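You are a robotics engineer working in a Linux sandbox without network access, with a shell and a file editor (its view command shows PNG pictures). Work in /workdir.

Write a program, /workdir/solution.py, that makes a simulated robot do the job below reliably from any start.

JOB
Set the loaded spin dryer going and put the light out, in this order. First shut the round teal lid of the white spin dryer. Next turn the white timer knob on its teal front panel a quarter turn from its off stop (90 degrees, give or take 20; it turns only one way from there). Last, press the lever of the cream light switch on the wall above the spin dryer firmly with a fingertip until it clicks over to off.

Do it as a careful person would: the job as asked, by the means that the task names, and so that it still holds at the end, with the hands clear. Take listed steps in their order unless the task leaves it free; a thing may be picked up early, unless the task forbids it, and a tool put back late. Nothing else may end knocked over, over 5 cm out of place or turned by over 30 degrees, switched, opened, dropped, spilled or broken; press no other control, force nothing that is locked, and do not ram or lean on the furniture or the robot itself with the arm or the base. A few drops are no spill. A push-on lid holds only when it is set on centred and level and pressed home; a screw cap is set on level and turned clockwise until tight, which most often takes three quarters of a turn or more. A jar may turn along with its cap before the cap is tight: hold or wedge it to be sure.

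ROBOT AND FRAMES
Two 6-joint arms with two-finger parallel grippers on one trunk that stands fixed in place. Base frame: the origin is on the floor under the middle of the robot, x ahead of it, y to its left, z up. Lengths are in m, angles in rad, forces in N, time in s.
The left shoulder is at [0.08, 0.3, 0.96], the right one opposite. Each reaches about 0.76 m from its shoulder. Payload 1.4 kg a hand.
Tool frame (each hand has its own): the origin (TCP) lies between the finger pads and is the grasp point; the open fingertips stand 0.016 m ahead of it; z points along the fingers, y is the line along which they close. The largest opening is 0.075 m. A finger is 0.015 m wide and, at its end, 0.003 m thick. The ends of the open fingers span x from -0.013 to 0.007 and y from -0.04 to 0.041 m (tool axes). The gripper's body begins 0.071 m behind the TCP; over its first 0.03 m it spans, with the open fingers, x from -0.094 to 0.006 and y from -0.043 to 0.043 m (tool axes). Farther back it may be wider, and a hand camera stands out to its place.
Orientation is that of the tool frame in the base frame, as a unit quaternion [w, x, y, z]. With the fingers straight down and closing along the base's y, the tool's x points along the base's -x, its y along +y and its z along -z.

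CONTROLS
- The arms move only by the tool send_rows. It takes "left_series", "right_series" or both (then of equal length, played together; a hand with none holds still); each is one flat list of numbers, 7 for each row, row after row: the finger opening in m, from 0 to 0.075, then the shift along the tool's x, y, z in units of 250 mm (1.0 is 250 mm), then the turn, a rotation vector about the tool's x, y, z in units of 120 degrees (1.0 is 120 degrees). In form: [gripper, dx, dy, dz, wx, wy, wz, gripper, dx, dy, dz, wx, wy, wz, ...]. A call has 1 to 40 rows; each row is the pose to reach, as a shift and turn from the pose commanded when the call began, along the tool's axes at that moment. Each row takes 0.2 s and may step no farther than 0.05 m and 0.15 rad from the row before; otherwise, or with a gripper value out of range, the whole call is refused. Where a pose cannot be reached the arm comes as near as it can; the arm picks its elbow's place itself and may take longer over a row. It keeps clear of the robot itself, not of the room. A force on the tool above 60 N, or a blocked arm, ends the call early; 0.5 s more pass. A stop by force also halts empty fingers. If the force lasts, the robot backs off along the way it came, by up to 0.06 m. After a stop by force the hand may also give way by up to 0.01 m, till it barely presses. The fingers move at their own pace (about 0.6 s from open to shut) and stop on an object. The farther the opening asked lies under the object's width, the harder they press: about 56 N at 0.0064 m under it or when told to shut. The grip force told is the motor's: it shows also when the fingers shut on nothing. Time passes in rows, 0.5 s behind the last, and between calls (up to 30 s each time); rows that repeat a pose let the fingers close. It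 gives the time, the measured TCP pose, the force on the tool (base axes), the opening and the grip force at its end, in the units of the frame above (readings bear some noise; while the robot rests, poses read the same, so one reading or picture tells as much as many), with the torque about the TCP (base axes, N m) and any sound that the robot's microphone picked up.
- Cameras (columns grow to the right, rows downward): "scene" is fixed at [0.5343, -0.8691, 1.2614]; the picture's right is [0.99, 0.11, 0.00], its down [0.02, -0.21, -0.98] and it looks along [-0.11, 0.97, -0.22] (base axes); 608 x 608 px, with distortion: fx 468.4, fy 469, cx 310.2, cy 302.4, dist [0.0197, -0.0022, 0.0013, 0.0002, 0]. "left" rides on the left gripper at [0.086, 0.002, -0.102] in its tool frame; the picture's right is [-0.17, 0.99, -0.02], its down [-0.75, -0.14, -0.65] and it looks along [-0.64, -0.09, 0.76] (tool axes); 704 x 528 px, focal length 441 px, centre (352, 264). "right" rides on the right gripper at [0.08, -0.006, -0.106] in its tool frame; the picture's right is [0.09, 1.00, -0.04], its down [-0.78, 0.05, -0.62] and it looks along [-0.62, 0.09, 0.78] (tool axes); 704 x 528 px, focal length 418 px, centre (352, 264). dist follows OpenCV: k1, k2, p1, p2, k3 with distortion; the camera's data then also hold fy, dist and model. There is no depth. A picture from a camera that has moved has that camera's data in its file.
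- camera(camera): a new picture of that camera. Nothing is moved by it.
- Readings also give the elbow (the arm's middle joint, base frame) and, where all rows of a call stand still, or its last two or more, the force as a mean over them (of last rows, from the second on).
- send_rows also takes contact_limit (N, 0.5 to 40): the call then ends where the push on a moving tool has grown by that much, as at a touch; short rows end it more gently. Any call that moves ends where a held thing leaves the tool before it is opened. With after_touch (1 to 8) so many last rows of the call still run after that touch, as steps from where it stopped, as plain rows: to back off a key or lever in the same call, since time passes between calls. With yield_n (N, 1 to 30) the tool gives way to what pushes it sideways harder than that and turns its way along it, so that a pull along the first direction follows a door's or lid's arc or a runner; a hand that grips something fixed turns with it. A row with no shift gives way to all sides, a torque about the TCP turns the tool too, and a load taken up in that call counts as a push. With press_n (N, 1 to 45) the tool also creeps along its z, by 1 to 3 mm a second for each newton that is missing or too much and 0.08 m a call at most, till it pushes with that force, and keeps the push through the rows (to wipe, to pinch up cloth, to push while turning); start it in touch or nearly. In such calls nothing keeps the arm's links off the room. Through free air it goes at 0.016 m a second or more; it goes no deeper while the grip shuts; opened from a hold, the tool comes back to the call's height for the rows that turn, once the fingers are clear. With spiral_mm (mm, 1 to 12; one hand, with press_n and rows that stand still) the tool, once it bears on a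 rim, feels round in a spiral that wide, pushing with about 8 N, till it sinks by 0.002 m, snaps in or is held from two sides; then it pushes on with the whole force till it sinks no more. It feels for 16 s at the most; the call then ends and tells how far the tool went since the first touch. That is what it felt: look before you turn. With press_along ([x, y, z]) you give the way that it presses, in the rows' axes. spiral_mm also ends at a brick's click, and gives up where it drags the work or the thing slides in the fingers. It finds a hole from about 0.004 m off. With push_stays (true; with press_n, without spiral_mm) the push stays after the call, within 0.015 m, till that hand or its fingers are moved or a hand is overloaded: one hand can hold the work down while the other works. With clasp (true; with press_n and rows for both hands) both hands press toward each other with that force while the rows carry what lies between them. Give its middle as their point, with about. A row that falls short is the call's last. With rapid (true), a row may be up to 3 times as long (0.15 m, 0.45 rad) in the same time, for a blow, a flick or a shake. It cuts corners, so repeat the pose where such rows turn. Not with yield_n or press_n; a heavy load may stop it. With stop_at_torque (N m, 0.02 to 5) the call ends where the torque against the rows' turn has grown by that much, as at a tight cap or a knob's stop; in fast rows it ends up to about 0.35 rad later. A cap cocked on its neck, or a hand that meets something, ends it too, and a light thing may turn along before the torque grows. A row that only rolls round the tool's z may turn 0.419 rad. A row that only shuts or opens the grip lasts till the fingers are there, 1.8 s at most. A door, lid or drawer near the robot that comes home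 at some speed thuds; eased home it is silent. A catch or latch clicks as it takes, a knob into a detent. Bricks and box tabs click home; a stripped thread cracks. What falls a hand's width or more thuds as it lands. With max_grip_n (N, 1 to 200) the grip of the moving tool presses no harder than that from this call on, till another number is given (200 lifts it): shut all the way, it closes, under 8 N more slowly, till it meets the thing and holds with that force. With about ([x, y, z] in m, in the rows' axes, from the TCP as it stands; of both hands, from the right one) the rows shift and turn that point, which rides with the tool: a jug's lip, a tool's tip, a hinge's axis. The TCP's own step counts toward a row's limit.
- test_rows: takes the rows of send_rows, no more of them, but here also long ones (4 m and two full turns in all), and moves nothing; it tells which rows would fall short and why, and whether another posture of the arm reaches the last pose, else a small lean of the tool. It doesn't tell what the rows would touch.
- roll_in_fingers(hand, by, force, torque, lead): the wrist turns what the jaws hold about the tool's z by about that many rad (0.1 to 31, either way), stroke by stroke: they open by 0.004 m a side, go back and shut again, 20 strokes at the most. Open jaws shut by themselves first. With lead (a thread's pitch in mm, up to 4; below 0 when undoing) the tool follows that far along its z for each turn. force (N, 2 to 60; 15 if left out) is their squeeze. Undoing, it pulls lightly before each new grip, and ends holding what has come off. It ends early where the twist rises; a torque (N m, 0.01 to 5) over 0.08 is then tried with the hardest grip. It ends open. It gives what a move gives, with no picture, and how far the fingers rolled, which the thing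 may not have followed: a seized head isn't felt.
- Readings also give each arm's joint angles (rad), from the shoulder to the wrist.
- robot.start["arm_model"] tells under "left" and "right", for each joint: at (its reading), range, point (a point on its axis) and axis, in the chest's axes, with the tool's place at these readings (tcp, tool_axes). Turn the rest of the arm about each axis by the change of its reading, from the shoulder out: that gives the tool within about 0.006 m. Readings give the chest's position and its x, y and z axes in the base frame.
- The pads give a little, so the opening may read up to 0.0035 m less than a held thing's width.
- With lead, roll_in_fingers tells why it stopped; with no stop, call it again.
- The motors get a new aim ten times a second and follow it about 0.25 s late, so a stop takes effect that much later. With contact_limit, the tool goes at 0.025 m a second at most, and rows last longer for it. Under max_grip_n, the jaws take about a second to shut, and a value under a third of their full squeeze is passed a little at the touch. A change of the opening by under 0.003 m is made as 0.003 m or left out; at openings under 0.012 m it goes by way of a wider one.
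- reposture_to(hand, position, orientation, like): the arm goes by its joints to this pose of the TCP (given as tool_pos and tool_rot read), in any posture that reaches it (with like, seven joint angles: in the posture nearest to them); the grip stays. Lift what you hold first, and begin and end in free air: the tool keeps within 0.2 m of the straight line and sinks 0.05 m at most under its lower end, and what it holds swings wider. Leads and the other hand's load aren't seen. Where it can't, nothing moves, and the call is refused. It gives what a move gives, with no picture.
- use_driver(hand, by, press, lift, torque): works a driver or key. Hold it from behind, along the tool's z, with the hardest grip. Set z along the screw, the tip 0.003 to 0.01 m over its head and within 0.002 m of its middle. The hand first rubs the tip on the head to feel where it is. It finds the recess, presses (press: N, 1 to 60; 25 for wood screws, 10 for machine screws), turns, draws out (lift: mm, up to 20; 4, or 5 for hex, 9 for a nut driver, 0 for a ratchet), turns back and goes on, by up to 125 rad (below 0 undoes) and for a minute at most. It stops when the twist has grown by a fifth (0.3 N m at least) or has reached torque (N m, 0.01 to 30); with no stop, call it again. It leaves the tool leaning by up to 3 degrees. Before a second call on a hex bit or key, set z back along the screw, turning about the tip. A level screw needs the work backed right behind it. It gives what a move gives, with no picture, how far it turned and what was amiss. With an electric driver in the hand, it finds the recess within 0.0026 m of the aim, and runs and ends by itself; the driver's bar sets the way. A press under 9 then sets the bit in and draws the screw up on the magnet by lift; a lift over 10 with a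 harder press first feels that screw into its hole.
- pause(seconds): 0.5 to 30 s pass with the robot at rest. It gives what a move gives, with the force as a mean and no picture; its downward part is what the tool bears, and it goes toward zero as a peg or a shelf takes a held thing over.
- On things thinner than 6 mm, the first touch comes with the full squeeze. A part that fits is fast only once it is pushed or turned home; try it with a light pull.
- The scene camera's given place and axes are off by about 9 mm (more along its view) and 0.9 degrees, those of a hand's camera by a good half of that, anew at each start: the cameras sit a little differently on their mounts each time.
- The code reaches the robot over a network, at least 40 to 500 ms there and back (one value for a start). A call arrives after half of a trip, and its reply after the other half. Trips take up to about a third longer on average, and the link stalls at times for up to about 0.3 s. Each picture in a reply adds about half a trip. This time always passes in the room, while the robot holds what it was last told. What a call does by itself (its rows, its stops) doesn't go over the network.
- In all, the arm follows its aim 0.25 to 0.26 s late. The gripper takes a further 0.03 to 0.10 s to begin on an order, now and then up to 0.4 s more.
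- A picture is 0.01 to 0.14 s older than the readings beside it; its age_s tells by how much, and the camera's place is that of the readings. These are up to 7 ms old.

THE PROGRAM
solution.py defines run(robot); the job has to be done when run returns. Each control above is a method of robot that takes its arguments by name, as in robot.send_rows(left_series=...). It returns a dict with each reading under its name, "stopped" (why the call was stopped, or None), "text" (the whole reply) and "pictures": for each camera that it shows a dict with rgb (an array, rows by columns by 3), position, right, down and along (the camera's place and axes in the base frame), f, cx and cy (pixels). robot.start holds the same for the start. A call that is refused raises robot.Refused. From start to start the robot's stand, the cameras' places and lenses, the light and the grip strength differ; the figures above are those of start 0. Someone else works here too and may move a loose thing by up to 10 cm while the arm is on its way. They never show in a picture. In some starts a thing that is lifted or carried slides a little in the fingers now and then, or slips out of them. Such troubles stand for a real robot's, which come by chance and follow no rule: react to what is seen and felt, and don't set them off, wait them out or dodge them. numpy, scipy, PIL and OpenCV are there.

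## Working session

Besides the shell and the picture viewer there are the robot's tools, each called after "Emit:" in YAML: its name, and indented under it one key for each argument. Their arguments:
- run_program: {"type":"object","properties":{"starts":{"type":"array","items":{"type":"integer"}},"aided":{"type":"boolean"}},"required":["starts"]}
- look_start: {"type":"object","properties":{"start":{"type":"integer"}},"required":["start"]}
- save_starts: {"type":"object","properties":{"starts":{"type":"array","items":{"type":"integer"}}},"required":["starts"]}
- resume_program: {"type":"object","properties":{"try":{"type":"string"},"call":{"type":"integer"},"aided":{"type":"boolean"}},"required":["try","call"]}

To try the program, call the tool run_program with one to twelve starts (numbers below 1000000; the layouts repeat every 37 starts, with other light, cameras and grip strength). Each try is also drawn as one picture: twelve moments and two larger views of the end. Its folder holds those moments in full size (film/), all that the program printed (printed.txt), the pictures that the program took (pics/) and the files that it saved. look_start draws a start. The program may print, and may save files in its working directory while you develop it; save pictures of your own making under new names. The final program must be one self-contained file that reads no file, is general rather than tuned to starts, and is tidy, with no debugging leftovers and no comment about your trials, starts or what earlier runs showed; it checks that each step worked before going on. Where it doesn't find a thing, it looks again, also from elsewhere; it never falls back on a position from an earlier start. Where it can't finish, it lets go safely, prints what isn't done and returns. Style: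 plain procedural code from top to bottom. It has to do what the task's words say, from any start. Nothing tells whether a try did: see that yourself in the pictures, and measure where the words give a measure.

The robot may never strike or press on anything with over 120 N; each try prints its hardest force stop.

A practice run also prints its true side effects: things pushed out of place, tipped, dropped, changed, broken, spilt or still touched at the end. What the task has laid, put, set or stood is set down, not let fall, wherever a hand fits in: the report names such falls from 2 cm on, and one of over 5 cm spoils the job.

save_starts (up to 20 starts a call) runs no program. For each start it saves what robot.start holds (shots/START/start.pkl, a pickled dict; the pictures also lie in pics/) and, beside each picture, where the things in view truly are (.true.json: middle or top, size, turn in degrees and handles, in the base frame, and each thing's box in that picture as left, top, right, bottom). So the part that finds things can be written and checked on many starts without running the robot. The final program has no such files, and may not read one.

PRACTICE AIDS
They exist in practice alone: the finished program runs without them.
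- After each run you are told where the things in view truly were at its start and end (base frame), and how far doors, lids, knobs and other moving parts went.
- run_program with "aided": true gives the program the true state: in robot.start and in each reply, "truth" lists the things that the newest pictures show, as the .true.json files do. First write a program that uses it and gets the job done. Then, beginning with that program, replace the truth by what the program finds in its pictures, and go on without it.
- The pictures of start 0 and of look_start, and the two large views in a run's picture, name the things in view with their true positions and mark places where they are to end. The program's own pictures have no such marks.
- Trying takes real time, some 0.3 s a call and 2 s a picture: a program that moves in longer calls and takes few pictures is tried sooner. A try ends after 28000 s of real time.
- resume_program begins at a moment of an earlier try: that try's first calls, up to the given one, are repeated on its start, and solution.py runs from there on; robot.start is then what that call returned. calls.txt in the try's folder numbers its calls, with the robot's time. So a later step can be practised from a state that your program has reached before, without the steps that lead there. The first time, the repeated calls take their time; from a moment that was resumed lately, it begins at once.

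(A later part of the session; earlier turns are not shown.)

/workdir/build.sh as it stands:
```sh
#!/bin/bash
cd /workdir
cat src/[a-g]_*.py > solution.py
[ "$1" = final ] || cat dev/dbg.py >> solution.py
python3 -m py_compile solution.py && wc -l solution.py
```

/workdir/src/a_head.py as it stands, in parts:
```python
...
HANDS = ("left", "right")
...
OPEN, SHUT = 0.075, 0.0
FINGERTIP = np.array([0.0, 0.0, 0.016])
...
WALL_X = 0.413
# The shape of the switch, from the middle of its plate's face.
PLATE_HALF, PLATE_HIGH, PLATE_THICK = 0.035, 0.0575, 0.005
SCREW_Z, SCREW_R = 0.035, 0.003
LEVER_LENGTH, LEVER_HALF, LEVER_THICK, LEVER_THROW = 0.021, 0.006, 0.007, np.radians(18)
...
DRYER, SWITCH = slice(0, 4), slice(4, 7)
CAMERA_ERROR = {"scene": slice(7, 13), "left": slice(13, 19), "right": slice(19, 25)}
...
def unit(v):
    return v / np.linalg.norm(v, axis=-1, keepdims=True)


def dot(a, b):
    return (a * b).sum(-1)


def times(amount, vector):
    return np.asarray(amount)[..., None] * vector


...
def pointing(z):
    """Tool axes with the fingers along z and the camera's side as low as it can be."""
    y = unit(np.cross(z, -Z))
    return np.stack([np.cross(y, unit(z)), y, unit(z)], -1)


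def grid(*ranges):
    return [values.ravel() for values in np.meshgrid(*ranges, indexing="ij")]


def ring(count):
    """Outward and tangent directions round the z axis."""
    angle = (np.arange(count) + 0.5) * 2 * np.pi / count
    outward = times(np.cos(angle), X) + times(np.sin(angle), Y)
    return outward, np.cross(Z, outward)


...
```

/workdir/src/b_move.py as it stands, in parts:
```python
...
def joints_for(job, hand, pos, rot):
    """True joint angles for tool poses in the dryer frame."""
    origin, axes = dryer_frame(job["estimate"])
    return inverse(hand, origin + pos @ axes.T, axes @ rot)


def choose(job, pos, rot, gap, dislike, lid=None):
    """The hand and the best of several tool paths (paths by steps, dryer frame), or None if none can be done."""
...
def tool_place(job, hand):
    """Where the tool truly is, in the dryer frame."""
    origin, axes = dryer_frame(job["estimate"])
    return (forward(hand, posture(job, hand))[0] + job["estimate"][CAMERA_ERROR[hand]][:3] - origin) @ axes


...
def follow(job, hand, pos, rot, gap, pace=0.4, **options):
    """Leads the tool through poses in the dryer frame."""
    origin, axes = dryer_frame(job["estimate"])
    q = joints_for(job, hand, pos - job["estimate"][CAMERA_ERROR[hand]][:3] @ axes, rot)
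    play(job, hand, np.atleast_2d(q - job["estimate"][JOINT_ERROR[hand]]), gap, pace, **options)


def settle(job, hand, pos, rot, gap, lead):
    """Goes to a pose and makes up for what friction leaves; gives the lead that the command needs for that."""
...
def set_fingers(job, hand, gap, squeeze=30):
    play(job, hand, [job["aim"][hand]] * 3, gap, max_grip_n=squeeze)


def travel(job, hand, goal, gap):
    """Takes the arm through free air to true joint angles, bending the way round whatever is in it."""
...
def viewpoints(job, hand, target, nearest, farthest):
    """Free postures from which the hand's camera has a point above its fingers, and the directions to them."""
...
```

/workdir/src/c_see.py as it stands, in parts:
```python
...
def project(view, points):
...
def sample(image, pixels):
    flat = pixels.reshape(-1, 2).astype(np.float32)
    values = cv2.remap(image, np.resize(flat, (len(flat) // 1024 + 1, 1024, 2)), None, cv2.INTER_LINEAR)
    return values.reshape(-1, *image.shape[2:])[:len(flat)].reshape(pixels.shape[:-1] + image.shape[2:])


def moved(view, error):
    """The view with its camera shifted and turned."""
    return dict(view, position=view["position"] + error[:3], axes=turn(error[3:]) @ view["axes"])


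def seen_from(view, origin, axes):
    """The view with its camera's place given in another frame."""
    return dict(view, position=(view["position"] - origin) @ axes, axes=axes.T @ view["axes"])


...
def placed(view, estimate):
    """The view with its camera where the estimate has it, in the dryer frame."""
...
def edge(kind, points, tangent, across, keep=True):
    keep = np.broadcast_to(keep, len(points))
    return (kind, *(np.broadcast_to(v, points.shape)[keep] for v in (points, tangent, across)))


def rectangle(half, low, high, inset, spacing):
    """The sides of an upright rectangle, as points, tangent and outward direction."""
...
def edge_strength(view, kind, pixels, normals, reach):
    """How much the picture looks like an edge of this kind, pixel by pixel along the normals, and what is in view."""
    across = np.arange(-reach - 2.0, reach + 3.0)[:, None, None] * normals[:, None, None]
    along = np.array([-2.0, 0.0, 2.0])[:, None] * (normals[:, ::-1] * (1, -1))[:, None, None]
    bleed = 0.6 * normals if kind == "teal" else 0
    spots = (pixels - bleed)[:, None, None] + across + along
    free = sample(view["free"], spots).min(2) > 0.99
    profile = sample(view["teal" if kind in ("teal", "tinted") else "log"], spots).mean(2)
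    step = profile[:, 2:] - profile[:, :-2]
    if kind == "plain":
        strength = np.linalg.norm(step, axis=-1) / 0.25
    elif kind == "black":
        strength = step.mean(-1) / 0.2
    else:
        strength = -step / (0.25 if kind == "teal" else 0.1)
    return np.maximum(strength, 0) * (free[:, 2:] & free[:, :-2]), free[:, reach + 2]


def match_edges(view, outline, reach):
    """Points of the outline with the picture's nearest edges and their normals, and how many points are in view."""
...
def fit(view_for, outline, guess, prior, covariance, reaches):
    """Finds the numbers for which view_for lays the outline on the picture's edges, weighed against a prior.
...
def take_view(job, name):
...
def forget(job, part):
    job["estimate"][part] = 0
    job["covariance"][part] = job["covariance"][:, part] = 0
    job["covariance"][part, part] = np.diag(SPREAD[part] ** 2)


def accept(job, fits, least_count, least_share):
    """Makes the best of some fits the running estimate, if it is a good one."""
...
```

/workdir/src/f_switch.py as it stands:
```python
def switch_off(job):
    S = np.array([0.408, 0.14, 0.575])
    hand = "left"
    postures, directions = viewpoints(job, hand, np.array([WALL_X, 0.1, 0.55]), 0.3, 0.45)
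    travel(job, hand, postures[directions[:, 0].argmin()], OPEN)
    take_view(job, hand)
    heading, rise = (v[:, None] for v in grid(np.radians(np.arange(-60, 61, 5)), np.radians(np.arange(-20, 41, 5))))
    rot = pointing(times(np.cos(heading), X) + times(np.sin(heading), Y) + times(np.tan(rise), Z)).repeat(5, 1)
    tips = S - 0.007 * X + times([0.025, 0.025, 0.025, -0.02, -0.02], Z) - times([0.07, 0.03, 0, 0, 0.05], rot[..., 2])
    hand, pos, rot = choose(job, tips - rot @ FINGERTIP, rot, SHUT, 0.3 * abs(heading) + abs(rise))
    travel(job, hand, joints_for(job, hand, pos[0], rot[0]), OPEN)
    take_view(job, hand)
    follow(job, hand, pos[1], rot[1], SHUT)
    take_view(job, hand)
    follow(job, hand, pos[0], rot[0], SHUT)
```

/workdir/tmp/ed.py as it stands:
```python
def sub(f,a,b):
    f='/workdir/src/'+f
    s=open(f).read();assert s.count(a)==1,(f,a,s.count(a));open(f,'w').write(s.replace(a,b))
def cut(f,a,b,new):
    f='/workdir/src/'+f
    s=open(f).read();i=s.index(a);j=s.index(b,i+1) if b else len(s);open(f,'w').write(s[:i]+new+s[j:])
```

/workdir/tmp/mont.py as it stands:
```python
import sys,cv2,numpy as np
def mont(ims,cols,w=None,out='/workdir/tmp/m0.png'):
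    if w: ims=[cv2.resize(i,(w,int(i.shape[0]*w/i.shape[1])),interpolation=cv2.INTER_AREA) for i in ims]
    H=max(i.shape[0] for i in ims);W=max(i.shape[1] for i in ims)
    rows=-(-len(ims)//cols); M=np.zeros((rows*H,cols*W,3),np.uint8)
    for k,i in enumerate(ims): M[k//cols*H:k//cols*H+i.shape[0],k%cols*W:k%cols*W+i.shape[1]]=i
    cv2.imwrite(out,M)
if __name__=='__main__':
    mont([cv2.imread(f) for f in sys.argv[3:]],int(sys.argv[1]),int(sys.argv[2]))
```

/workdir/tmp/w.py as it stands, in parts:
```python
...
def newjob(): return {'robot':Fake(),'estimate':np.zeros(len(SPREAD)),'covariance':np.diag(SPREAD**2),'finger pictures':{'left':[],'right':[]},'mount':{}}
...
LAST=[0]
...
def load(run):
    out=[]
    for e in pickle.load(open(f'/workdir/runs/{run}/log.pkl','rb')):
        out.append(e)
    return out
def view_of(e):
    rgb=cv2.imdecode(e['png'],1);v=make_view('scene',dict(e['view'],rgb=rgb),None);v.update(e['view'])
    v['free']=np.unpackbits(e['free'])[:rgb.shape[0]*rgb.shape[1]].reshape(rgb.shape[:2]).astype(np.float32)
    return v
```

View /workdir/tmp/m0.png

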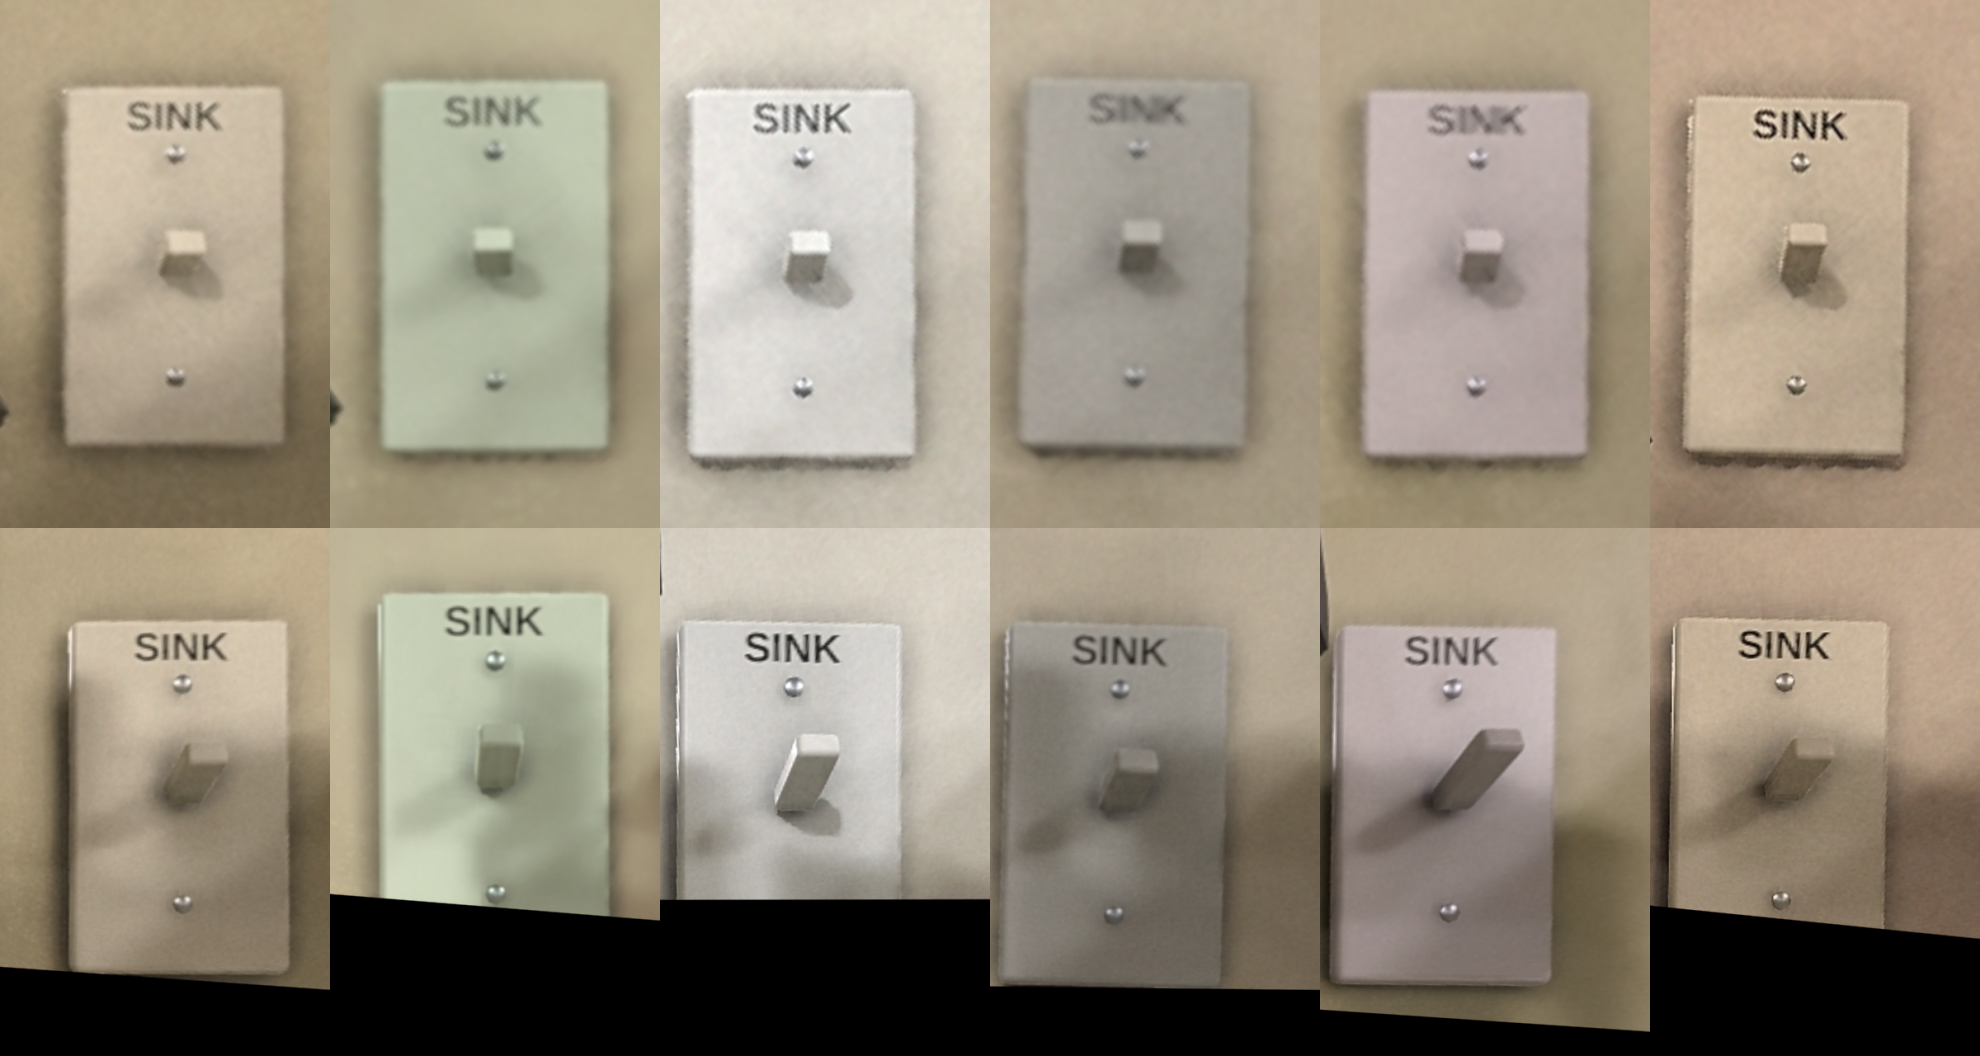

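```bash
cd /workdir/tmp && cat > e1.py <<'EOF'
from ed import *
cut('c_see.py','''    if kind == "plain":
''','''    return np.maximum(strength, 0)''','''    if kind in ("plain", "faint"):
        strength = np.linalg.norm(step, axis=-1) / (0.25 if kind == "plain" else 0.1)
    elif kind == "black":
        strength = step.mean(-1) / 0.2
    else:
        strength = -step / (0.25 if kind == "teal" else 0.1)
''')
sub('a_head.py','0.035, 0.0575, 0.005','0.034, 0.0555, 0.005')
sub('a_head.py','SCREW_Z, SCREW_R = 0.035, 0.003','SCREW_Z, SCREW_R, LABEL_Z = 0.0342, 0.003, 0.046')
open('../src/f_switch.py','w').write('''

# The light switch

def at_switch(view, estimate):
    """The view with its camera's place given from the middle of the switch."""
    return seen_from(placed(view, estimate), estimate[SWITCH], np.eye(3))


def switch_outline(eye):
    outward, tangent = (v[:, [2, 0, 1]] for v in ring(16))
    screws = [edge("black", sign * SCREW_Z * Z + SCREW_R * outward, tangent, outward) for sign in (-1, 1)]
    return screws + [edge("faint", p, tangent, outward, unit(eye - p) @ outward < 0.08)
                     for p, tangent, outward in rectangle(PLATE_HALF, -PLATE_HIGH, PLATE_HIGH, 0.005, 0.009)]


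def switch_guess(view, middle, reach):
    """The place on the wall where a label, two screws and a lever stand on a bare plate, or None."""
    z, y = np.mgrid[-reach - 0.06:reach + 0.06:0.001, -reach - 0.04:reach + 0.04:0.001]
    spots = middle + times(y, Y) + times(z, Z)
    pixels = project(view, spots)
    grey, free = sample(view["log"], pixels).mean(-1), cv2.erode(sample(view["free"], pixels), np.ones((9, 9)))
    detail = np.minimum(cv2.GaussianBlur(abs(grey - cv2.GaussianBlur(grey, (0, 0), 2.5)), (0, 0), 2) / 0.05, 1)
    z, y = np.mgrid[-60:61, -40:41] * 0.001
    parts = [(abs(y) < 0.013) & (abs(z - LABEL_Z) < 0.004), np.hypot(y, z - SCREW_Z) < SCREW_R,
             np.hypot(y, z + SCREW_Z) < SCREW_R, np.hypot(y, z) < LEVER_HALF]
    bare = (abs(y) < 0.026) & (z > -0.048) & (z < 0.036) & (abs(z - 0.004) > 0.02)
    bare &= np.hypot(y, abs(z) - SCREW_Z) > 0.008
    clutter, *shown = (cv2.matchTemplate(m, np.float32(part / part.sum()), cv2.TM_CCORR)
                       for m, part in zip([np.maximum(detail, 1 - free)] + [detail * free] * 4, [bare] + parts))
    score = (np.mean(shown, 0) + np.min(shown[:3], 0)) / 2 - 1.5 * clutter
    DBG.append(score)
    return spots[60:-60, 40:-40].reshape(-1, 3)[score.argmax()] if score.max() > -10.15 else None


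def track_switch(job, view, reach):
    """Seeks the switch within reach of where the estimate has it, and refines the estimate."""
    spot = switch_guess(placed(view, job["estimate"]), job["estimate"][SWITCH], reach)
    if spot is None:
        return False
    guess = job["estimate"].copy()
    guess[SWITCH] = spot
    return accept(job, [fit(lambda e: at_switch(view, e), switch_outline, guess, job["estimate"], job["covariance"],
                            reaches) for reaches in ((7, 5, 4, 3, 3), (3, 3, 3))], 30, 0.6)
''')
EOF
python3 e1.py; cat > v3.py <<'EOF'
exec(open('w.py').read())
ims=[];DBG=[]
for s in (21,32,36,18,2,10):
    L=[e for e in load(f'009_start{s}') if 'switch_off' in e['where']]
    job=newjob();job['estimate']=L[0]['estimate'].copy();job['covariance']=L[0]['covariance'].copy()
    job['estimate'][SWITCH]=(.408,0,.55)
    for k,e in enumerate(L):
        v=view_of(e);forget(job,CAMERA_ERROR['left']);t=time.time()
        b=at_switch(v,job['estimate'])['position']
        r=track_switch(job,v,.03 if k else .3)
        sc=DBG[-1].copy();i,j=np.unravel_index(sc.argmax(),sc.shape);m=sc.max();sc[max(i-8,0):i+9,max(j-8,0):j+9]=-9
        P=at_switch(v,job['estimate'])
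        print(s,k,r,LAST[0],'%.2f %.2f'%(m,sc.max()),job['estimate'][SWITCH],(P['position']-b)*1000,'%.2f'%(time.time()-t))
        z,y=np.mgrid[.07:-.07:-.0004,.045:-.045:-.0004]
        im=np.ascontiguousarray(sample(v['rgb'],project(P,times(y,Y)+times(z,Z)))[...,::-1])
        for _,p,_,_ in switch_outline(P['position']):
            for q in p: cv2.circle(im,(int(round((.045-q[1])/.0004)),int(round((.07-q[2])/.0004))),1,(0,0,255),-1)
        ims.append(im)
mont(ims[0::3]+ims[1::3]+ims[2::3],6,300)
EOF
python3 v3.py
```

```text
21 0 True [(61, 0.85), (61, 0.85)] 0.82 0.52 [0.4129 0.1351 0.5748] [  -7.0966 -135.7596  -24.7627] 0.18
21 1 True [(41, 0.71), (43, 0.72)] 0.74 0.20 [0.4145 0.1337 0.5752] [-0.8529  3.6627 -0.939 ] 0.08
21 2 True [(39, 0.67), (33, 0.57)] 0.32 0.19 [0.4151 0.1339 0.5756] [-1.384  -0.1056 -0.1583] 0.09
32 0 True [(63, 0.88), (63, 0.88)] 0.85 0.55 [0.4062 0.1401 0.5744] [   2.0471 -140.1559  -24.4406] 0.16
32 1 True [(51, 0.85), (48, 0.8)] 0.22 -0.00 [0.4049 0.1405 0.5768] [ 2.0501 -0.505  -3.3528] 0.09
32 2 False [(28, 0.49), (27, 0.47)] -0.21 -0.30 [0.4049 0.1405 0.5768] [0. 0. 0.] 0.09
36 0 True [(62, 0.86), (62, 0.86)] 0.87 0.54 [0.4075 0.147  0.5722] [   0.5487 -147.0065  -22.1446] 0.15
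36 1 False [(16, 0.35), (16, 0.34)] -0.21 -0.27 [0.4075 0.147  0.5722] [0. 0. 0.] 0.08
36 2 False [(18, 0.55), (19, 0.58)] -0.35 -0.40 [0.4075 0.147  0.5722] [0. 0. 0.] 0.08
18 0 True [(57, 0.79), (56, 0.78)] 0.75 0.53 [0.4085 0.1459 0.5754] [  -0.9326 -146.0425  -25.237 ] 0.15
18 1 True [(40, 0.67), (40, 0.67)] 0.75 0.06 [0.4087 0.1481 0.5738] [-1.4268 -4.7112  2.9838] 0.08
18 2 False [(23, 0.37), (21, 0.34)] 0.09 0.03 [0.4087 0.1481 0.5738] [0. 0. 0.] 0.08
2 0 True [(59, 0.82), (59, 0.82)] 0.87 0.54 [0.409  0.1425 0.5724] [  -1.3764 -142.6089  -22.2722] 0.16
2 1 True [(34, 0.65), (32, 0.62)] 0.78 0.21 [0.4108 0.1447 0.5742] [-4.0588 -4.7324 -2.0761] 0.08
2 2 False [(24, 0.46), (25, 0.48)] 0.23 0.10 [0.4108 0.1447 0.5742] [0. 0. 0.] 0.08
10 0 True [(58, 0.91), (58, 0.91)] 0.82 0.50 [0.4118 0.1433 0.5743] [  -9.3377 -144.8534  -23.4837] 0.15
10 1 True [(36, 0.71), (40, 0.78)] 0.29 -0.15 [0.4123 0.1431 0.5762] [-0.3306  0.4315 -2.8589] 0.08
10 2 True [(37, 0.76), (38, 0.78)] -0.26 -0.27 [0.4123 0.143  0.5766] [ 1.2899  0.2887 -1.8121] 0.08
```

View /workdir/tmp/m0.png

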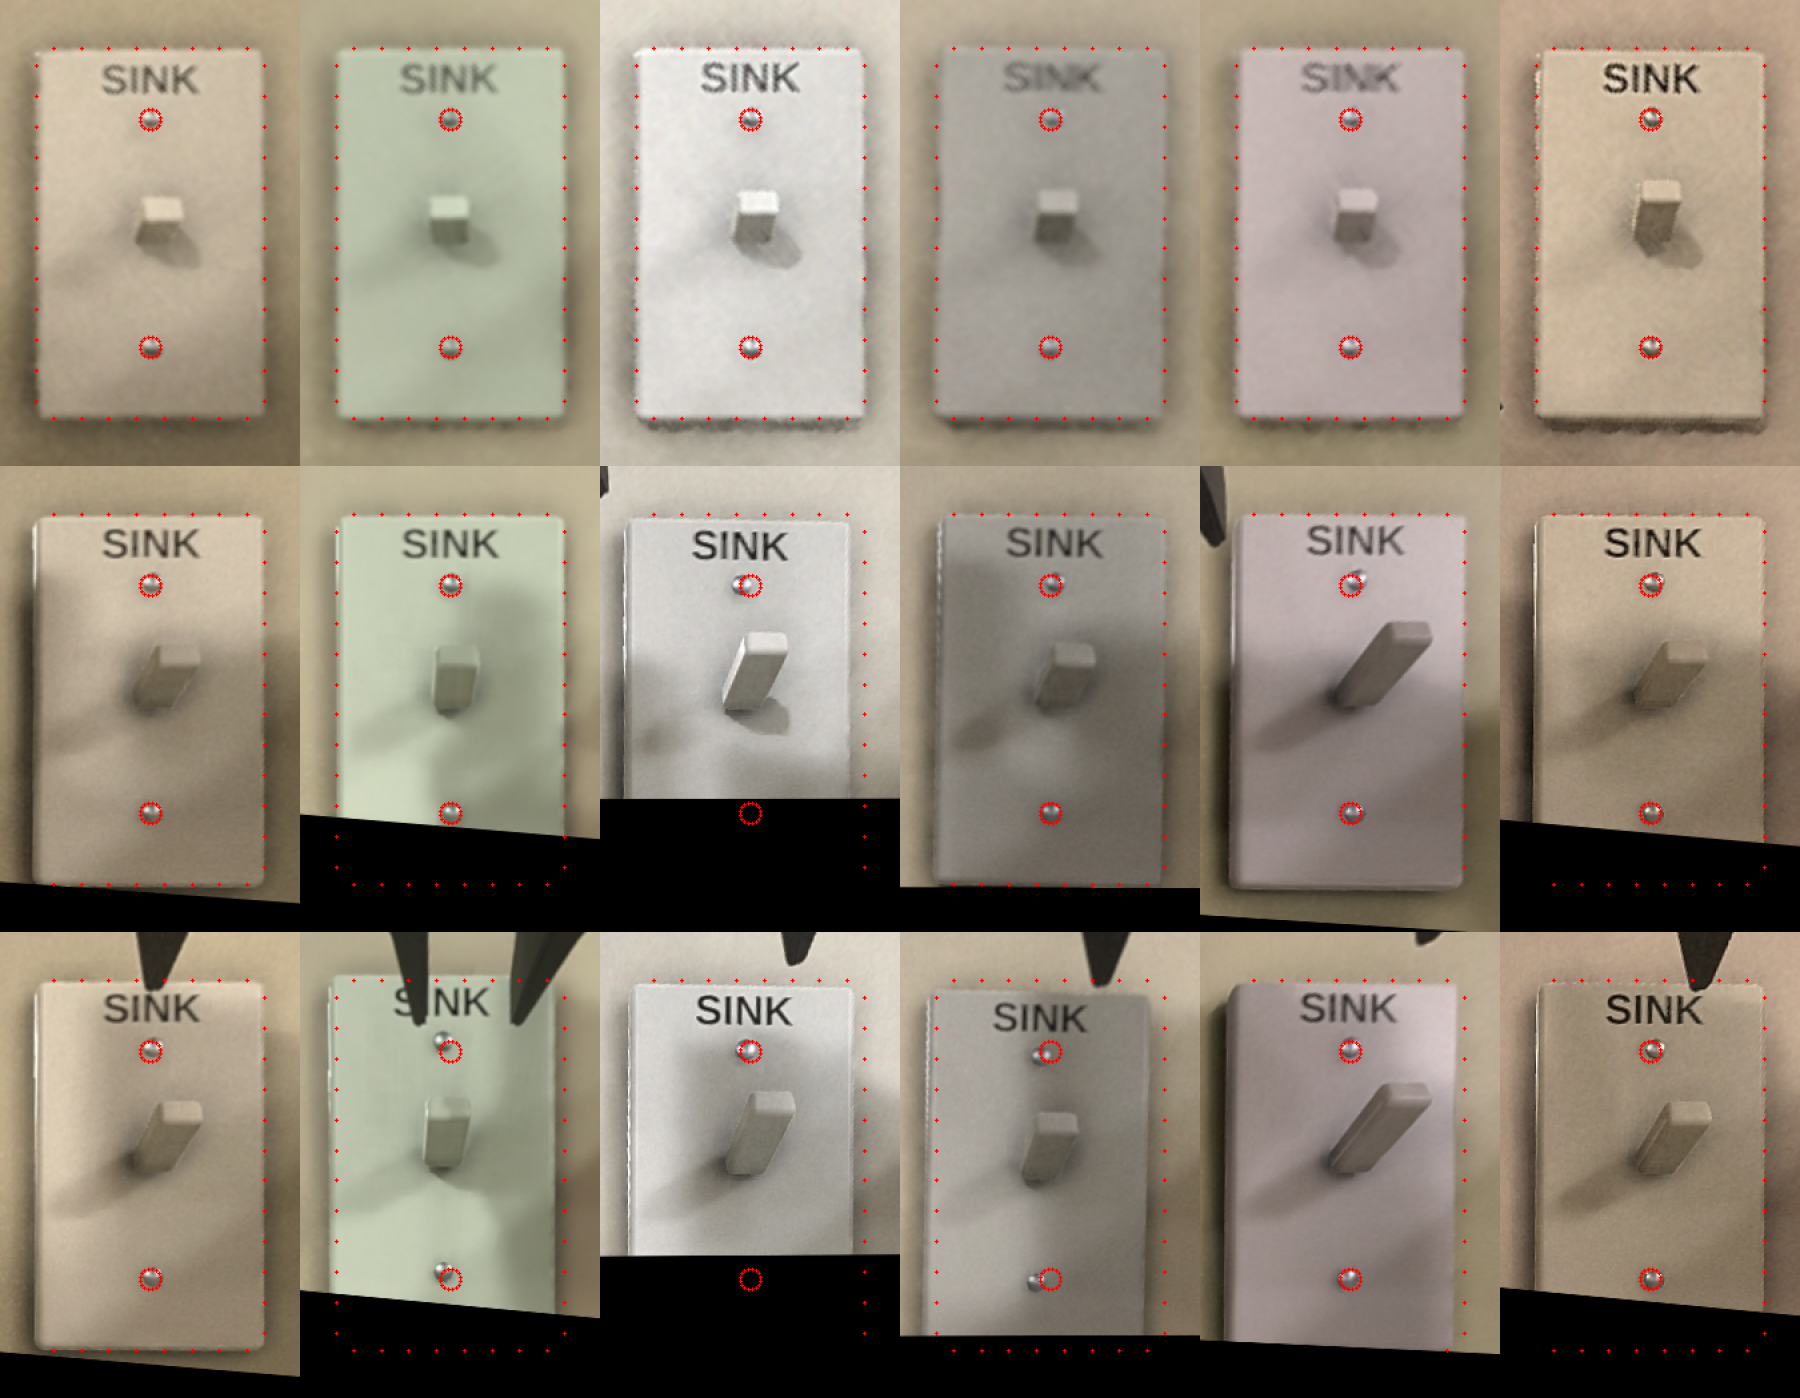

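```bash
cd /workdir/tmp && cat > v4.py <<'EOF'
exec(open('w.py').read())
from scipy.optimize import least_squares
DBG=[]
PAR=np.array([.035,.057,.002,.0342,-.0005,.003,0.])
def switch_outline(eye):
    h,H,d,sz,sx,sr,off=PAR
    E=[]
    for sign in(-1,1):
        c=np.array([sx,0,sign*sz+off]);A=pointing(c-eye)
        o,t=(v@A.T for v in ring(16));E.append(edge('black',c+sr*o,t,o))
    return E+[edge("faint", p+d*X, tangent, outward, unit(eye - p) @ outward < 0.08) for p, tangent, outward in rectangle(h, -H, H, 0.005, 0.009)]
V=[]
for s in (21,32,36,18,2,10):
    L=[e for e in load(f'009_start{s}') if 'switch_off' in e['where']]
    V.append((s,L[0],[view_of(e) for e in L]))
G={}
for it in range(5):
  A=[];B=[];ims=[]
  for s,e0,vs in V:
    job=newjob();job['estimate']=e0['estimate'].copy();job['covariance']=e0['covariance'].copy()
    job['estimate'][SWITCH]=(.408,.14,.575)
    for k,v in enumerate(vs):
        forget(job,CAMERA_ERROR['left']);fits=[];b=at_switch(v,job['estimate'])['position']
        for dy,dz in zip(*grid([-.005,0,.005],[-.003,.003])):
            g=job['estimate'].copy();g[5:7]+=dy,dz
            fits.append(fit(lambda e: at_switch(v, e), switch_outline, g, job["estimate"], job["covariance"],(8,6,4,3,3)))
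        r=accept(job,fits,20,.5);P=at_switch(v,job['estimate'])
        if it==4: print(s,k,r,max(LAST[0]),job['estimate'][SWITCH],(P['position']-b)*1000)
        pts,seen,nn,_=match_edges(P,switch_outline,3)
        allp=np.concatenate([x[1] for x in switch_outline(P['position'])]);idx=[np.linalg.norm(allp-p,axis=1).argmin() for p in pts]
        r0=dot(project(P,pts)-seen,nn);J=[]
        for i in range(len(PAR)):
            PAR[i]+=1e-7;q=np.concatenate([x[1] for x in switch_outline(P['position'])])[idx];PAR[i]-=1e-7
            J.append((dot(project(P,q)-seen,nn)-r0)/1e-7)
        K=np.array([(dot(project(moved(P,1e-6*np.eye(6)[i]),pts)-seen,nn)-r0)/1e-6 for i in range(6)]).T
        J=np.array(J).T;w=1/(1+(r0/1.)**2)
        C=np.diag(1/w**2*.7**2)+K@np.diag([.02]*3+[.01]*3)**2@K.T
        W=np.linalg.cholesky(np.linalg.inv(C)).T;A.append(W@J);B.append(W@r0)
        z,y=np.mgrid[.07:-.07:-.0004,.045:-.045:-.0004]
        im=np.ascontiguousarray(sample(v['rgb'],project(P,times(y,Y)+times(z,Z)))[...,::-1])
        for q in allp:
            q=P['position']+(q-P['position'])*P['position'][0]/(P['position'][0]-q[0])
            cv2.circle(im,(int(round((.045-q[1])/.0004)),int(round((.07-q[2])/.0004))),0,(0,0,255),-1)
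        ims.append(im)
  A=np.concatenate(A+[np.eye(len(PAR))[[3]]*1e5]);B=np.r_[np.concatenate(B),0]
  PAR-=np.linalg.lstsq(A,B,rcond=None)[0];print(PAR*1000)
mont(ims[0::3]+ims[1::3]+ims[2::3],6,300)
EOF
python3 v4.py
```

```text
[34.4415 56.1883 -0.9754 34.2    -3.5555  2.8807 -0.0287]
[34.1274 55.7944 -2.3035 34.2    -4.7942  2.828   0.021 ]
[34.0503 55.6508 -2.4879 34.2    -5.0537  2.8021 -0.047 ]
[34.0091 55.5637 -2.5496 34.2    -5.122   2.7809 -0.0929]
21 0 True (63, 0.88) [0.4146 0.1348 0.5748] [-9.6439  4.2073  0.3068]
21 1 True (46, 0.79) [0.416  0.134  0.5747] [-0.0546  3.1466 -0.2213]
21 2 True (43, 0.74) [0.4169 0.1342 0.5753] [-2.2606  0.2947 -0.6949]
32 0 True (64, 0.89) [0.4082 0.1402 0.5743] [-0.2448 -0.2284  0.6747]
32 1 True (51, 0.85) [0.4072 0.1406 0.5765] [ 1.5215 -0.5598 -3.1943]
32 2 True (49, 0.86) [0.4075 0.1416 0.5774] [-0.8514 -2.1372 -2.1518]
36 0 True (64, 0.89) [0.4095 0.1471 0.572 ] [-1.7775 -7.0881  3.0124]
36 1 True (29, 0.88) [0.4105 0.1484 0.5721] [-2.3044 -2.8829  0.0719]
36 2 True (33, 0.89) [0.4102 0.1484 0.5718] [ 0.4533 -0.3077  0.5899]
18 0 True (58, 0.81) [0.4103 0.1458 0.5753] [-3.052  -5.9789 -0.0554]
18 1 True (45, 0.75) [0.4108 0.1477 0.5738] [-2.415  -4.7328  2.9028]
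18 2 True (48, 0.79) [0.4112 0.1482 0.5738] [-2.963  -3.3483  0.6767]
2 0 True (63, 0.88) [0.4108 0.1425 0.5722] [-3.5795 -2.6472  2.9174]
2 1 True (38, 0.73) [0.4123 0.1449 0.5736] [-4.0836 -5.438  -1.377 ]
2 2 True (39, 0.75) [0.4125 0.1451 0.5738] [-1.2871 -1.3042 -0.2807]
10 0 True (58, 0.91) [0.4126 0.1434 0.5734] [-10.5578  -5.0185   2.4725]
10 1 True (42, 0.82) [0.4132 0.1432 0.5755] [-1.2315  0.0639 -3.2697]
10 2 True (40, 0.82) [0.4133 0.1427 0.5761] [ 0.2206  0.9595 -2.0523]
[33.9937 55.5428 -2.4847 34.2    -5.0921  2.766  -0.1339]
```

```bash
cd /workdir/tmp && cat > e2.py <<'EOF'
from ed import *
sub('a_head.py','SCREW_Z, SCREW_R, LABEL_Z = 0.0342, 0.003, 0.046','SCREW_Z, SCREW_R, LABEL_Z = 0.0342, 0.0028, 0.046')
sub('a_head.py','PLATE_HALF, PLATE_HIGH, PLATE_THICK = 0.034, 0.0555, 0.005','PLATE_HALF, PLATE_HIGH, PLATE_THICK = 0.034, 0.0556, 0.005')
cut('f_switch.py','def switch_outline','def switch_guess','''def switch_outline(eye):
    edges = [edge("faint", p + PLATE_THICK / 2 * X, tangent, outward, unit(eye - p) @ outward < 0.08)
             for p, tangent, outward in rectangle(PLATE_HALF, -PLATE_HIGH, PLATE_HIGH, 0.005, 0.009)]
    for screw in (SCREW_Z * Z, -SCREW_Z * Z):
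        outward, tangent = (v @ pointing(screw - eye).T for v in ring(16))
        edges.append(edge("black", screw + SCREW_R * outward, tangent, outward))
    return edges


''')
sub('f_switch.py','    DBG.append(score)\n','')
sub('f_switch.py','-10.15','0.2')
open('../src/f_switch.py','a').write('''

def plan_press(job):
    """The hand and its poses for looking at the switch, going in above the lever and pushing it down."""
    heading, rise = (v[:, None] for v in grid(np.radians(np.arange(-60, 61, 5)), np.radians(np.arange(-20, 41, 5))))
    rot = pointing(times(np.cos(heading), X) + times(np.sin(heading), Y) + times(np.tan(rise), Z)).repeat(4, 1)
    tips = (job["estimate"][SWITCH] - 0.007 * X + times([-0.02, 0.028, 0.028, -0.01], Z)
            - times([0.08, 0, 0, 0], rot[..., 2]) - times([0, 0.03, 0, 0], X))
    plan = choose(job, tips - rot @ FINGERTIP, rot, SHUT, 0.3 * abs(heading) + abs(rise))
    if plan is None:
        raise RuntimeError("the light switch is out of reach")
    return plan


def find_switch(job):
    for hand in HANDS:
        middle = np.array([WALL_X - PLATE_THICK, 0.0, 0.55])
        postures, directions = viewpoints(job, hand, middle, 0.3, 0.5)
        travel(job, hand, postures[directions[:, 0].argmin()], OPEN)
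        forget(job, SWITCH)
        job["estimate"][SWITCH] = middle
        if track_switch(job, take_view(job, hand), 0.3):
            return
    raise RuntimeError("the light switch is not to be seen")


def press_lever(job, deeper):
    """Pushes the lever down with the shut fingertips, harder step by step; tells whether it clicked."""
    hand, pos, rot = plan_press(job)
    travel(job, hand, joints_for(job, hand, pos[0], rot[0]), OPEN)
    pos = pos - job["estimate"][SWITCH]
    if not track_switch(job, take_view(job, hand), 0.03):
        raise RuntimeError("the light switch is not where it was seen")
    pos = pos + job["estimate"][SWITCH]
    set_fingers(job, hand, SHUT)
    lead = settle(job, hand, pos[1], rot[1], SHUT, np.zeros(3))
    lead = settle(job, hand, pos[2] + deeper * X, rot[2], SHUT, lead)
    take_view(job, hand)
    for k in range(1, 6):
        follow(job, hand, pos[2] + lead + 0.005 * k * X, rot[2], SHUT)
        print("T%.1f" % (1000 * (tool_place(job, hand) - pos[2])[0] - 7))
    lead = settle(job, hand, pos[1], rot[1], SHUT, np.zeros(3))
    lead = settle(job, hand, pos[2] + deeper * X, rot[2], SHUT, lead)
    for push in np.arange(0.015, 0.12, 0.008):
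        follow(job, hand, pos[2] + lead - push * Z, rot[2], SHUT, pace=0.15)
        clicked = "click" in str(job["reading"].get("heard"))
        if clicked or tool_place(job, hand)[2] < pos[3, 2]:
            break
    print("push", push, job["reading"].get("heard"))
    take_view(job, hand)
    follow(job, hand, np.array([tool_place(job, hand) - 0.04 * X, pos[0]]), rot[:2], SHUT)
    set_fingers(job, hand, OPEN)
    track_switch(job, take_view(job, hand), 0.03)
    return clicked


def switch_off(job):
    find_switch(job)
    press_lever(job, 0.0)
''')
EOF
python3 e2.py; cd ..; ./build.sh
```

```text
1032 solution.py
```

Emit:
run_program:
  starts: [2,24,32,10]
  aided: true

```text
start 2: the program ran to its end; ended at 173 s after 109 calls; force stops 0; side effects: none; picture: runs/010_start2/film.png
truly, at the start (base frame, m): spin dryer lid middle [0.743, 0.097, 0.963], turned to 67.1 degrees (shut 0.0, open 88.0); spin dryer timer middle [0.558, -0.136, 0.668], turned to 0.0 degrees (shut 0.0, open 180.0); sink light switch middle [0.703, 0.27, 1.246], turned to 36.0 degrees (shut 0.0, open 36.0); spin dryer plug middle [0.676, 0.301, 0.613], turned -39.0 degrees
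truly, at the end (base frame, m): spin dryer lid middle [0.685, 0.023, 0.804], turned to -0.0 degrees (shut 0.0, open 88.0); spin dryer timer middle [0.558, -0.136, 0.668], turned to 4.0 degrees (shut 0.0, open 180.0); sink light switch middle [0.703, 0.27, 1.24], turned to -0.0 degrees (shut 0.0, open 36.0)
truly, parts that move: spin dryer lid turns from 0 (shut) to 88 (open) degrees: 67.1 at the start, -0 to 67.1 on the way, -0 at the end; spin dryer timer turns from 0 (shut) to 180 (open) degrees: 0 at the start, 0 to 88.6 on the way, 4 at the end; sink light switch turns from 0 (shut) to 36 (open) degrees: 36 at the start, -0 to 36 on the way, -0 at the end; spin dryer basket turns from 0 (shut) to 360 (open) degrees: 0 at the start, 0 to 7353.8 on the way, 7353.8 at the end
LID 66.0 [67.1, 0.0, 36.0] | survey | survey | lower_lid | LID 42.0 [41.0, 0.0, 36.0] | press_lid | felt True 0.0014 | LID 0.0 [-0.0, 0.0, 36.0] | turn_knob | KNOB 95.0 | switch_off | press_lever | T-2.6 | T1.9 | T2.3 | T3.4 | T4.0 | push 0.055 click | press_lever -> True

start 24: the program ran to its end; ended at 194 s after 119 calls; force stops 0; side effects: none; picture: runs/010_start24/film.png
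truly, at the start (base frame, m): spin dryer lid middle [0.772, 0.179, 0.984], turned to 86.1 degrees (shut 0.0, open 88.0); spin dryer timer middle [0.528, -0.073, 0.673], turned to 0.0 degrees (shut 0.0, open 180.0); sink light switch middle [0.711, 0.318, 1.252], turned to 36.0 degrees (shut 0.0, open 36.0); spin dryer plug middle [0.687, 0.35, 0.618], turned -44.0 degrees; spin dryer basket middle [0.671, 0.075, 0.625], turned to 0.0 degrees (shut 0.0, open 360.0)
truly, at the end (base frame, m): spin dryer lid middle [0.67, 0.073, 0.81], turned to -0.0 degrees (shut 0.0, open 88.0); spin dryer timer middle [0.528, -0.073, 0.673], turned to 3.9 degrees (shut 0.0, open 180.0); sink light switch middle [0.711, 0.318, 1.252], turned to 35.7 degrees (shut 0.0, open 36.0)
truly, parts that move: spin dryer lid turns from 0 (shut) to 88 (open) degrees: 86.1 at the start, -0 to 86.1 on the way, -0 at the end; spin dryer timer turns from 0 (shut) to 180 (open) degrees: 0 at the start, 0 to 89.4 on the way, 3.9 at the end; sink light switch turns from 0 (shut) to 36 (open) degrees: 36 at the start, 34.2 to 36 on the way, 35.7 at the end; spin dryer basket turns from 0 (shut) to 360 (open) degrees: 0 at the start, 0 to 6792.8 on the way, 6792.8 at the end
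LID 85.5 [86.1, 0.0, 36.0] | survey | survey | lower_lid | LID 40.5 [41.2, 0.0, 36.0] | press_lid | felt True 0.0 | LID 0.0 [-0.0, 0.0, 36.0] | turn_knob | KNOB 91.0 | switch_off | press_lever | T-1.9 | T3.6 | T8.6 | T12.2 | T15.0 | push 0.11900000000000001 None | press_lever -> False

start 32: the program ran to its end; ended at 132 s after 70 calls; force stops 0; side effects: none; picture: runs/010_start32/film.png
truly, at the start (base frame, m): spin dryer lid middle [0.433, 0.643, 0.97], turned to 71.9 degrees (shut 0.0, open 88.0); spin dryer timer middle [0.441, 0.332, 0.669], turned to 0.0 degrees (shut 0.0, open 180.0); sink light switch middle [0.291, 0.737, 1.247], turned to 36.0 degrees (shut 0.0, open 36.0); spin dryer plug middle [0.251, 0.743, 0.614], turned 1.0 degrees; spin dryer basket middle [0.436, 0.538, 0.62], turned to 0.0 degrees (shut 0.0, open 360.0)
truly, at the end (base frame, m): spin dryer lid middle [0.436, 0.536, 0.805], turned to -0.0 degrees (shut 0.0, open 88.0); spin dryer timer middle [0.441, 0.332, 0.669], turned to 3.9 degrees (shut 0.0, open 180.0); sink light switch middle [0.291, 0.737, 1.247], turned to 36.0 degrees (shut 0.0, open 36.0); measuring jug middle [0.525, 0.704, 1.364], turned 40.0 degrees
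truly, parts that move: spin dryer lid turns from 0 (shut) to 88 (open) degrees: 71.9 at the start, -0 to 71.9 on the way, -0 at the end; spin dryer timer turns from 0 (shut) to 180 (open) degrees: 0 at the start, 0 to 92.4 on the way, 3.9 at the end; sink light switch turns from 0 (shut) to 36 (open) degrees: 36 at the start, 36 to 36 on the way, 36 at the end; spin dryer basket turns from 0 (shut) to 360 (open) degrees: 0 at the start, 0 to 10957.4 on the way, 10957.4 at the end
EXC ValueError('attempt to get argmin of an empty sequence') [('run', 1029), ('run', 972), ('switch_off', 959), ('find_switch', 920)]
LID 69.0 [71.9, 0.0, 36.0] | survey | survey | lower_lid | LID 39.0 [38.9, 0.0, 36.0] | press_lid | felt True 0.0 | LID 0.0 [-0.0, 0.0, 36.0] | turn_knob | KNOB None | switch_off

start 10: the program ran to its end; ended at 110 s after 68 calls; force stops 0; side effects: none; picture: runs/010_start10/film.png
truly, at the start (base frame, m): spin dryer lid middle [0.653, -0.007, 0.983], turned to 76.0 degrees (shut 0.0, open 88.0); spin dryer timer middle [0.414, -0.223, 0.678], turned to 0.0 degrees (shut 0.0, open 180.0); spin dryer basket middle [0.567, -0.085, 0.63], turned to 0.0 degrees (shut 0.0, open 360.0); spin dryer plug middle [0.601, 0.189, 0.623], turned -48.0 degrees
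truly, at the end (base frame, m): spin dryer lid middle [0.565, -0.086, 0.815], turned to -0.0 degrees (shut 0.0, open 88.0); spin dryer timer middle [0.414, -0.223, 0.678], turned to 4.0 degrees (shut 0.0, open 180.0); sink light switch middle [0.623, 0.155, 1.257], turned to 36.0 degrees (shut 0.0, open 36.0); measuring jug middle [0.712, -0.079, 1.373], turned 17.0 degrees; laundry pod middle [0.835, -0.153, 1.317], turned -50.0 degrees; pod tub middle [0.849, -0.222, 1.323], turned -51.0 degrees; laundry pod middle [0.876, -0.199, 1.317], turned -47.0 degrees
truly, parts that move: spin dryer lid turns from 0 (shut) to 88 (open) degrees: 76 at the start, -0 to 76 on the way, -0 at the end; spin dryer timer turns from 0 (shut) to 180 (open) degrees: 0 at the start, 0 to 89.7 on the way, 4 at the end; spin dryer basket turns from 0 (shut) to 360 (open) degrees: 0 at the start, 0 to 6931.4 on the way, 6931.4 at the end; sink light switch turns from 0 (shut) to 36 (open) degrees: 36 at the start, 36 to 36 on the way, 36 at the end
EXC RuntimeError('the light switch is not to be seen') [('run', 1029), ('run', 972), ('switch_off', 959), ('find_switch', 925)]
LID 76.5 [76.0, 0.0, None] | survey | survey | lower_lid | LID 40.5 [40.1, 0.0, None] | press_lid | felt True 0.0091 | LID 0.0 [-0.0, 0.0, None] | turn_knob | KNOB None | switch_off
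```

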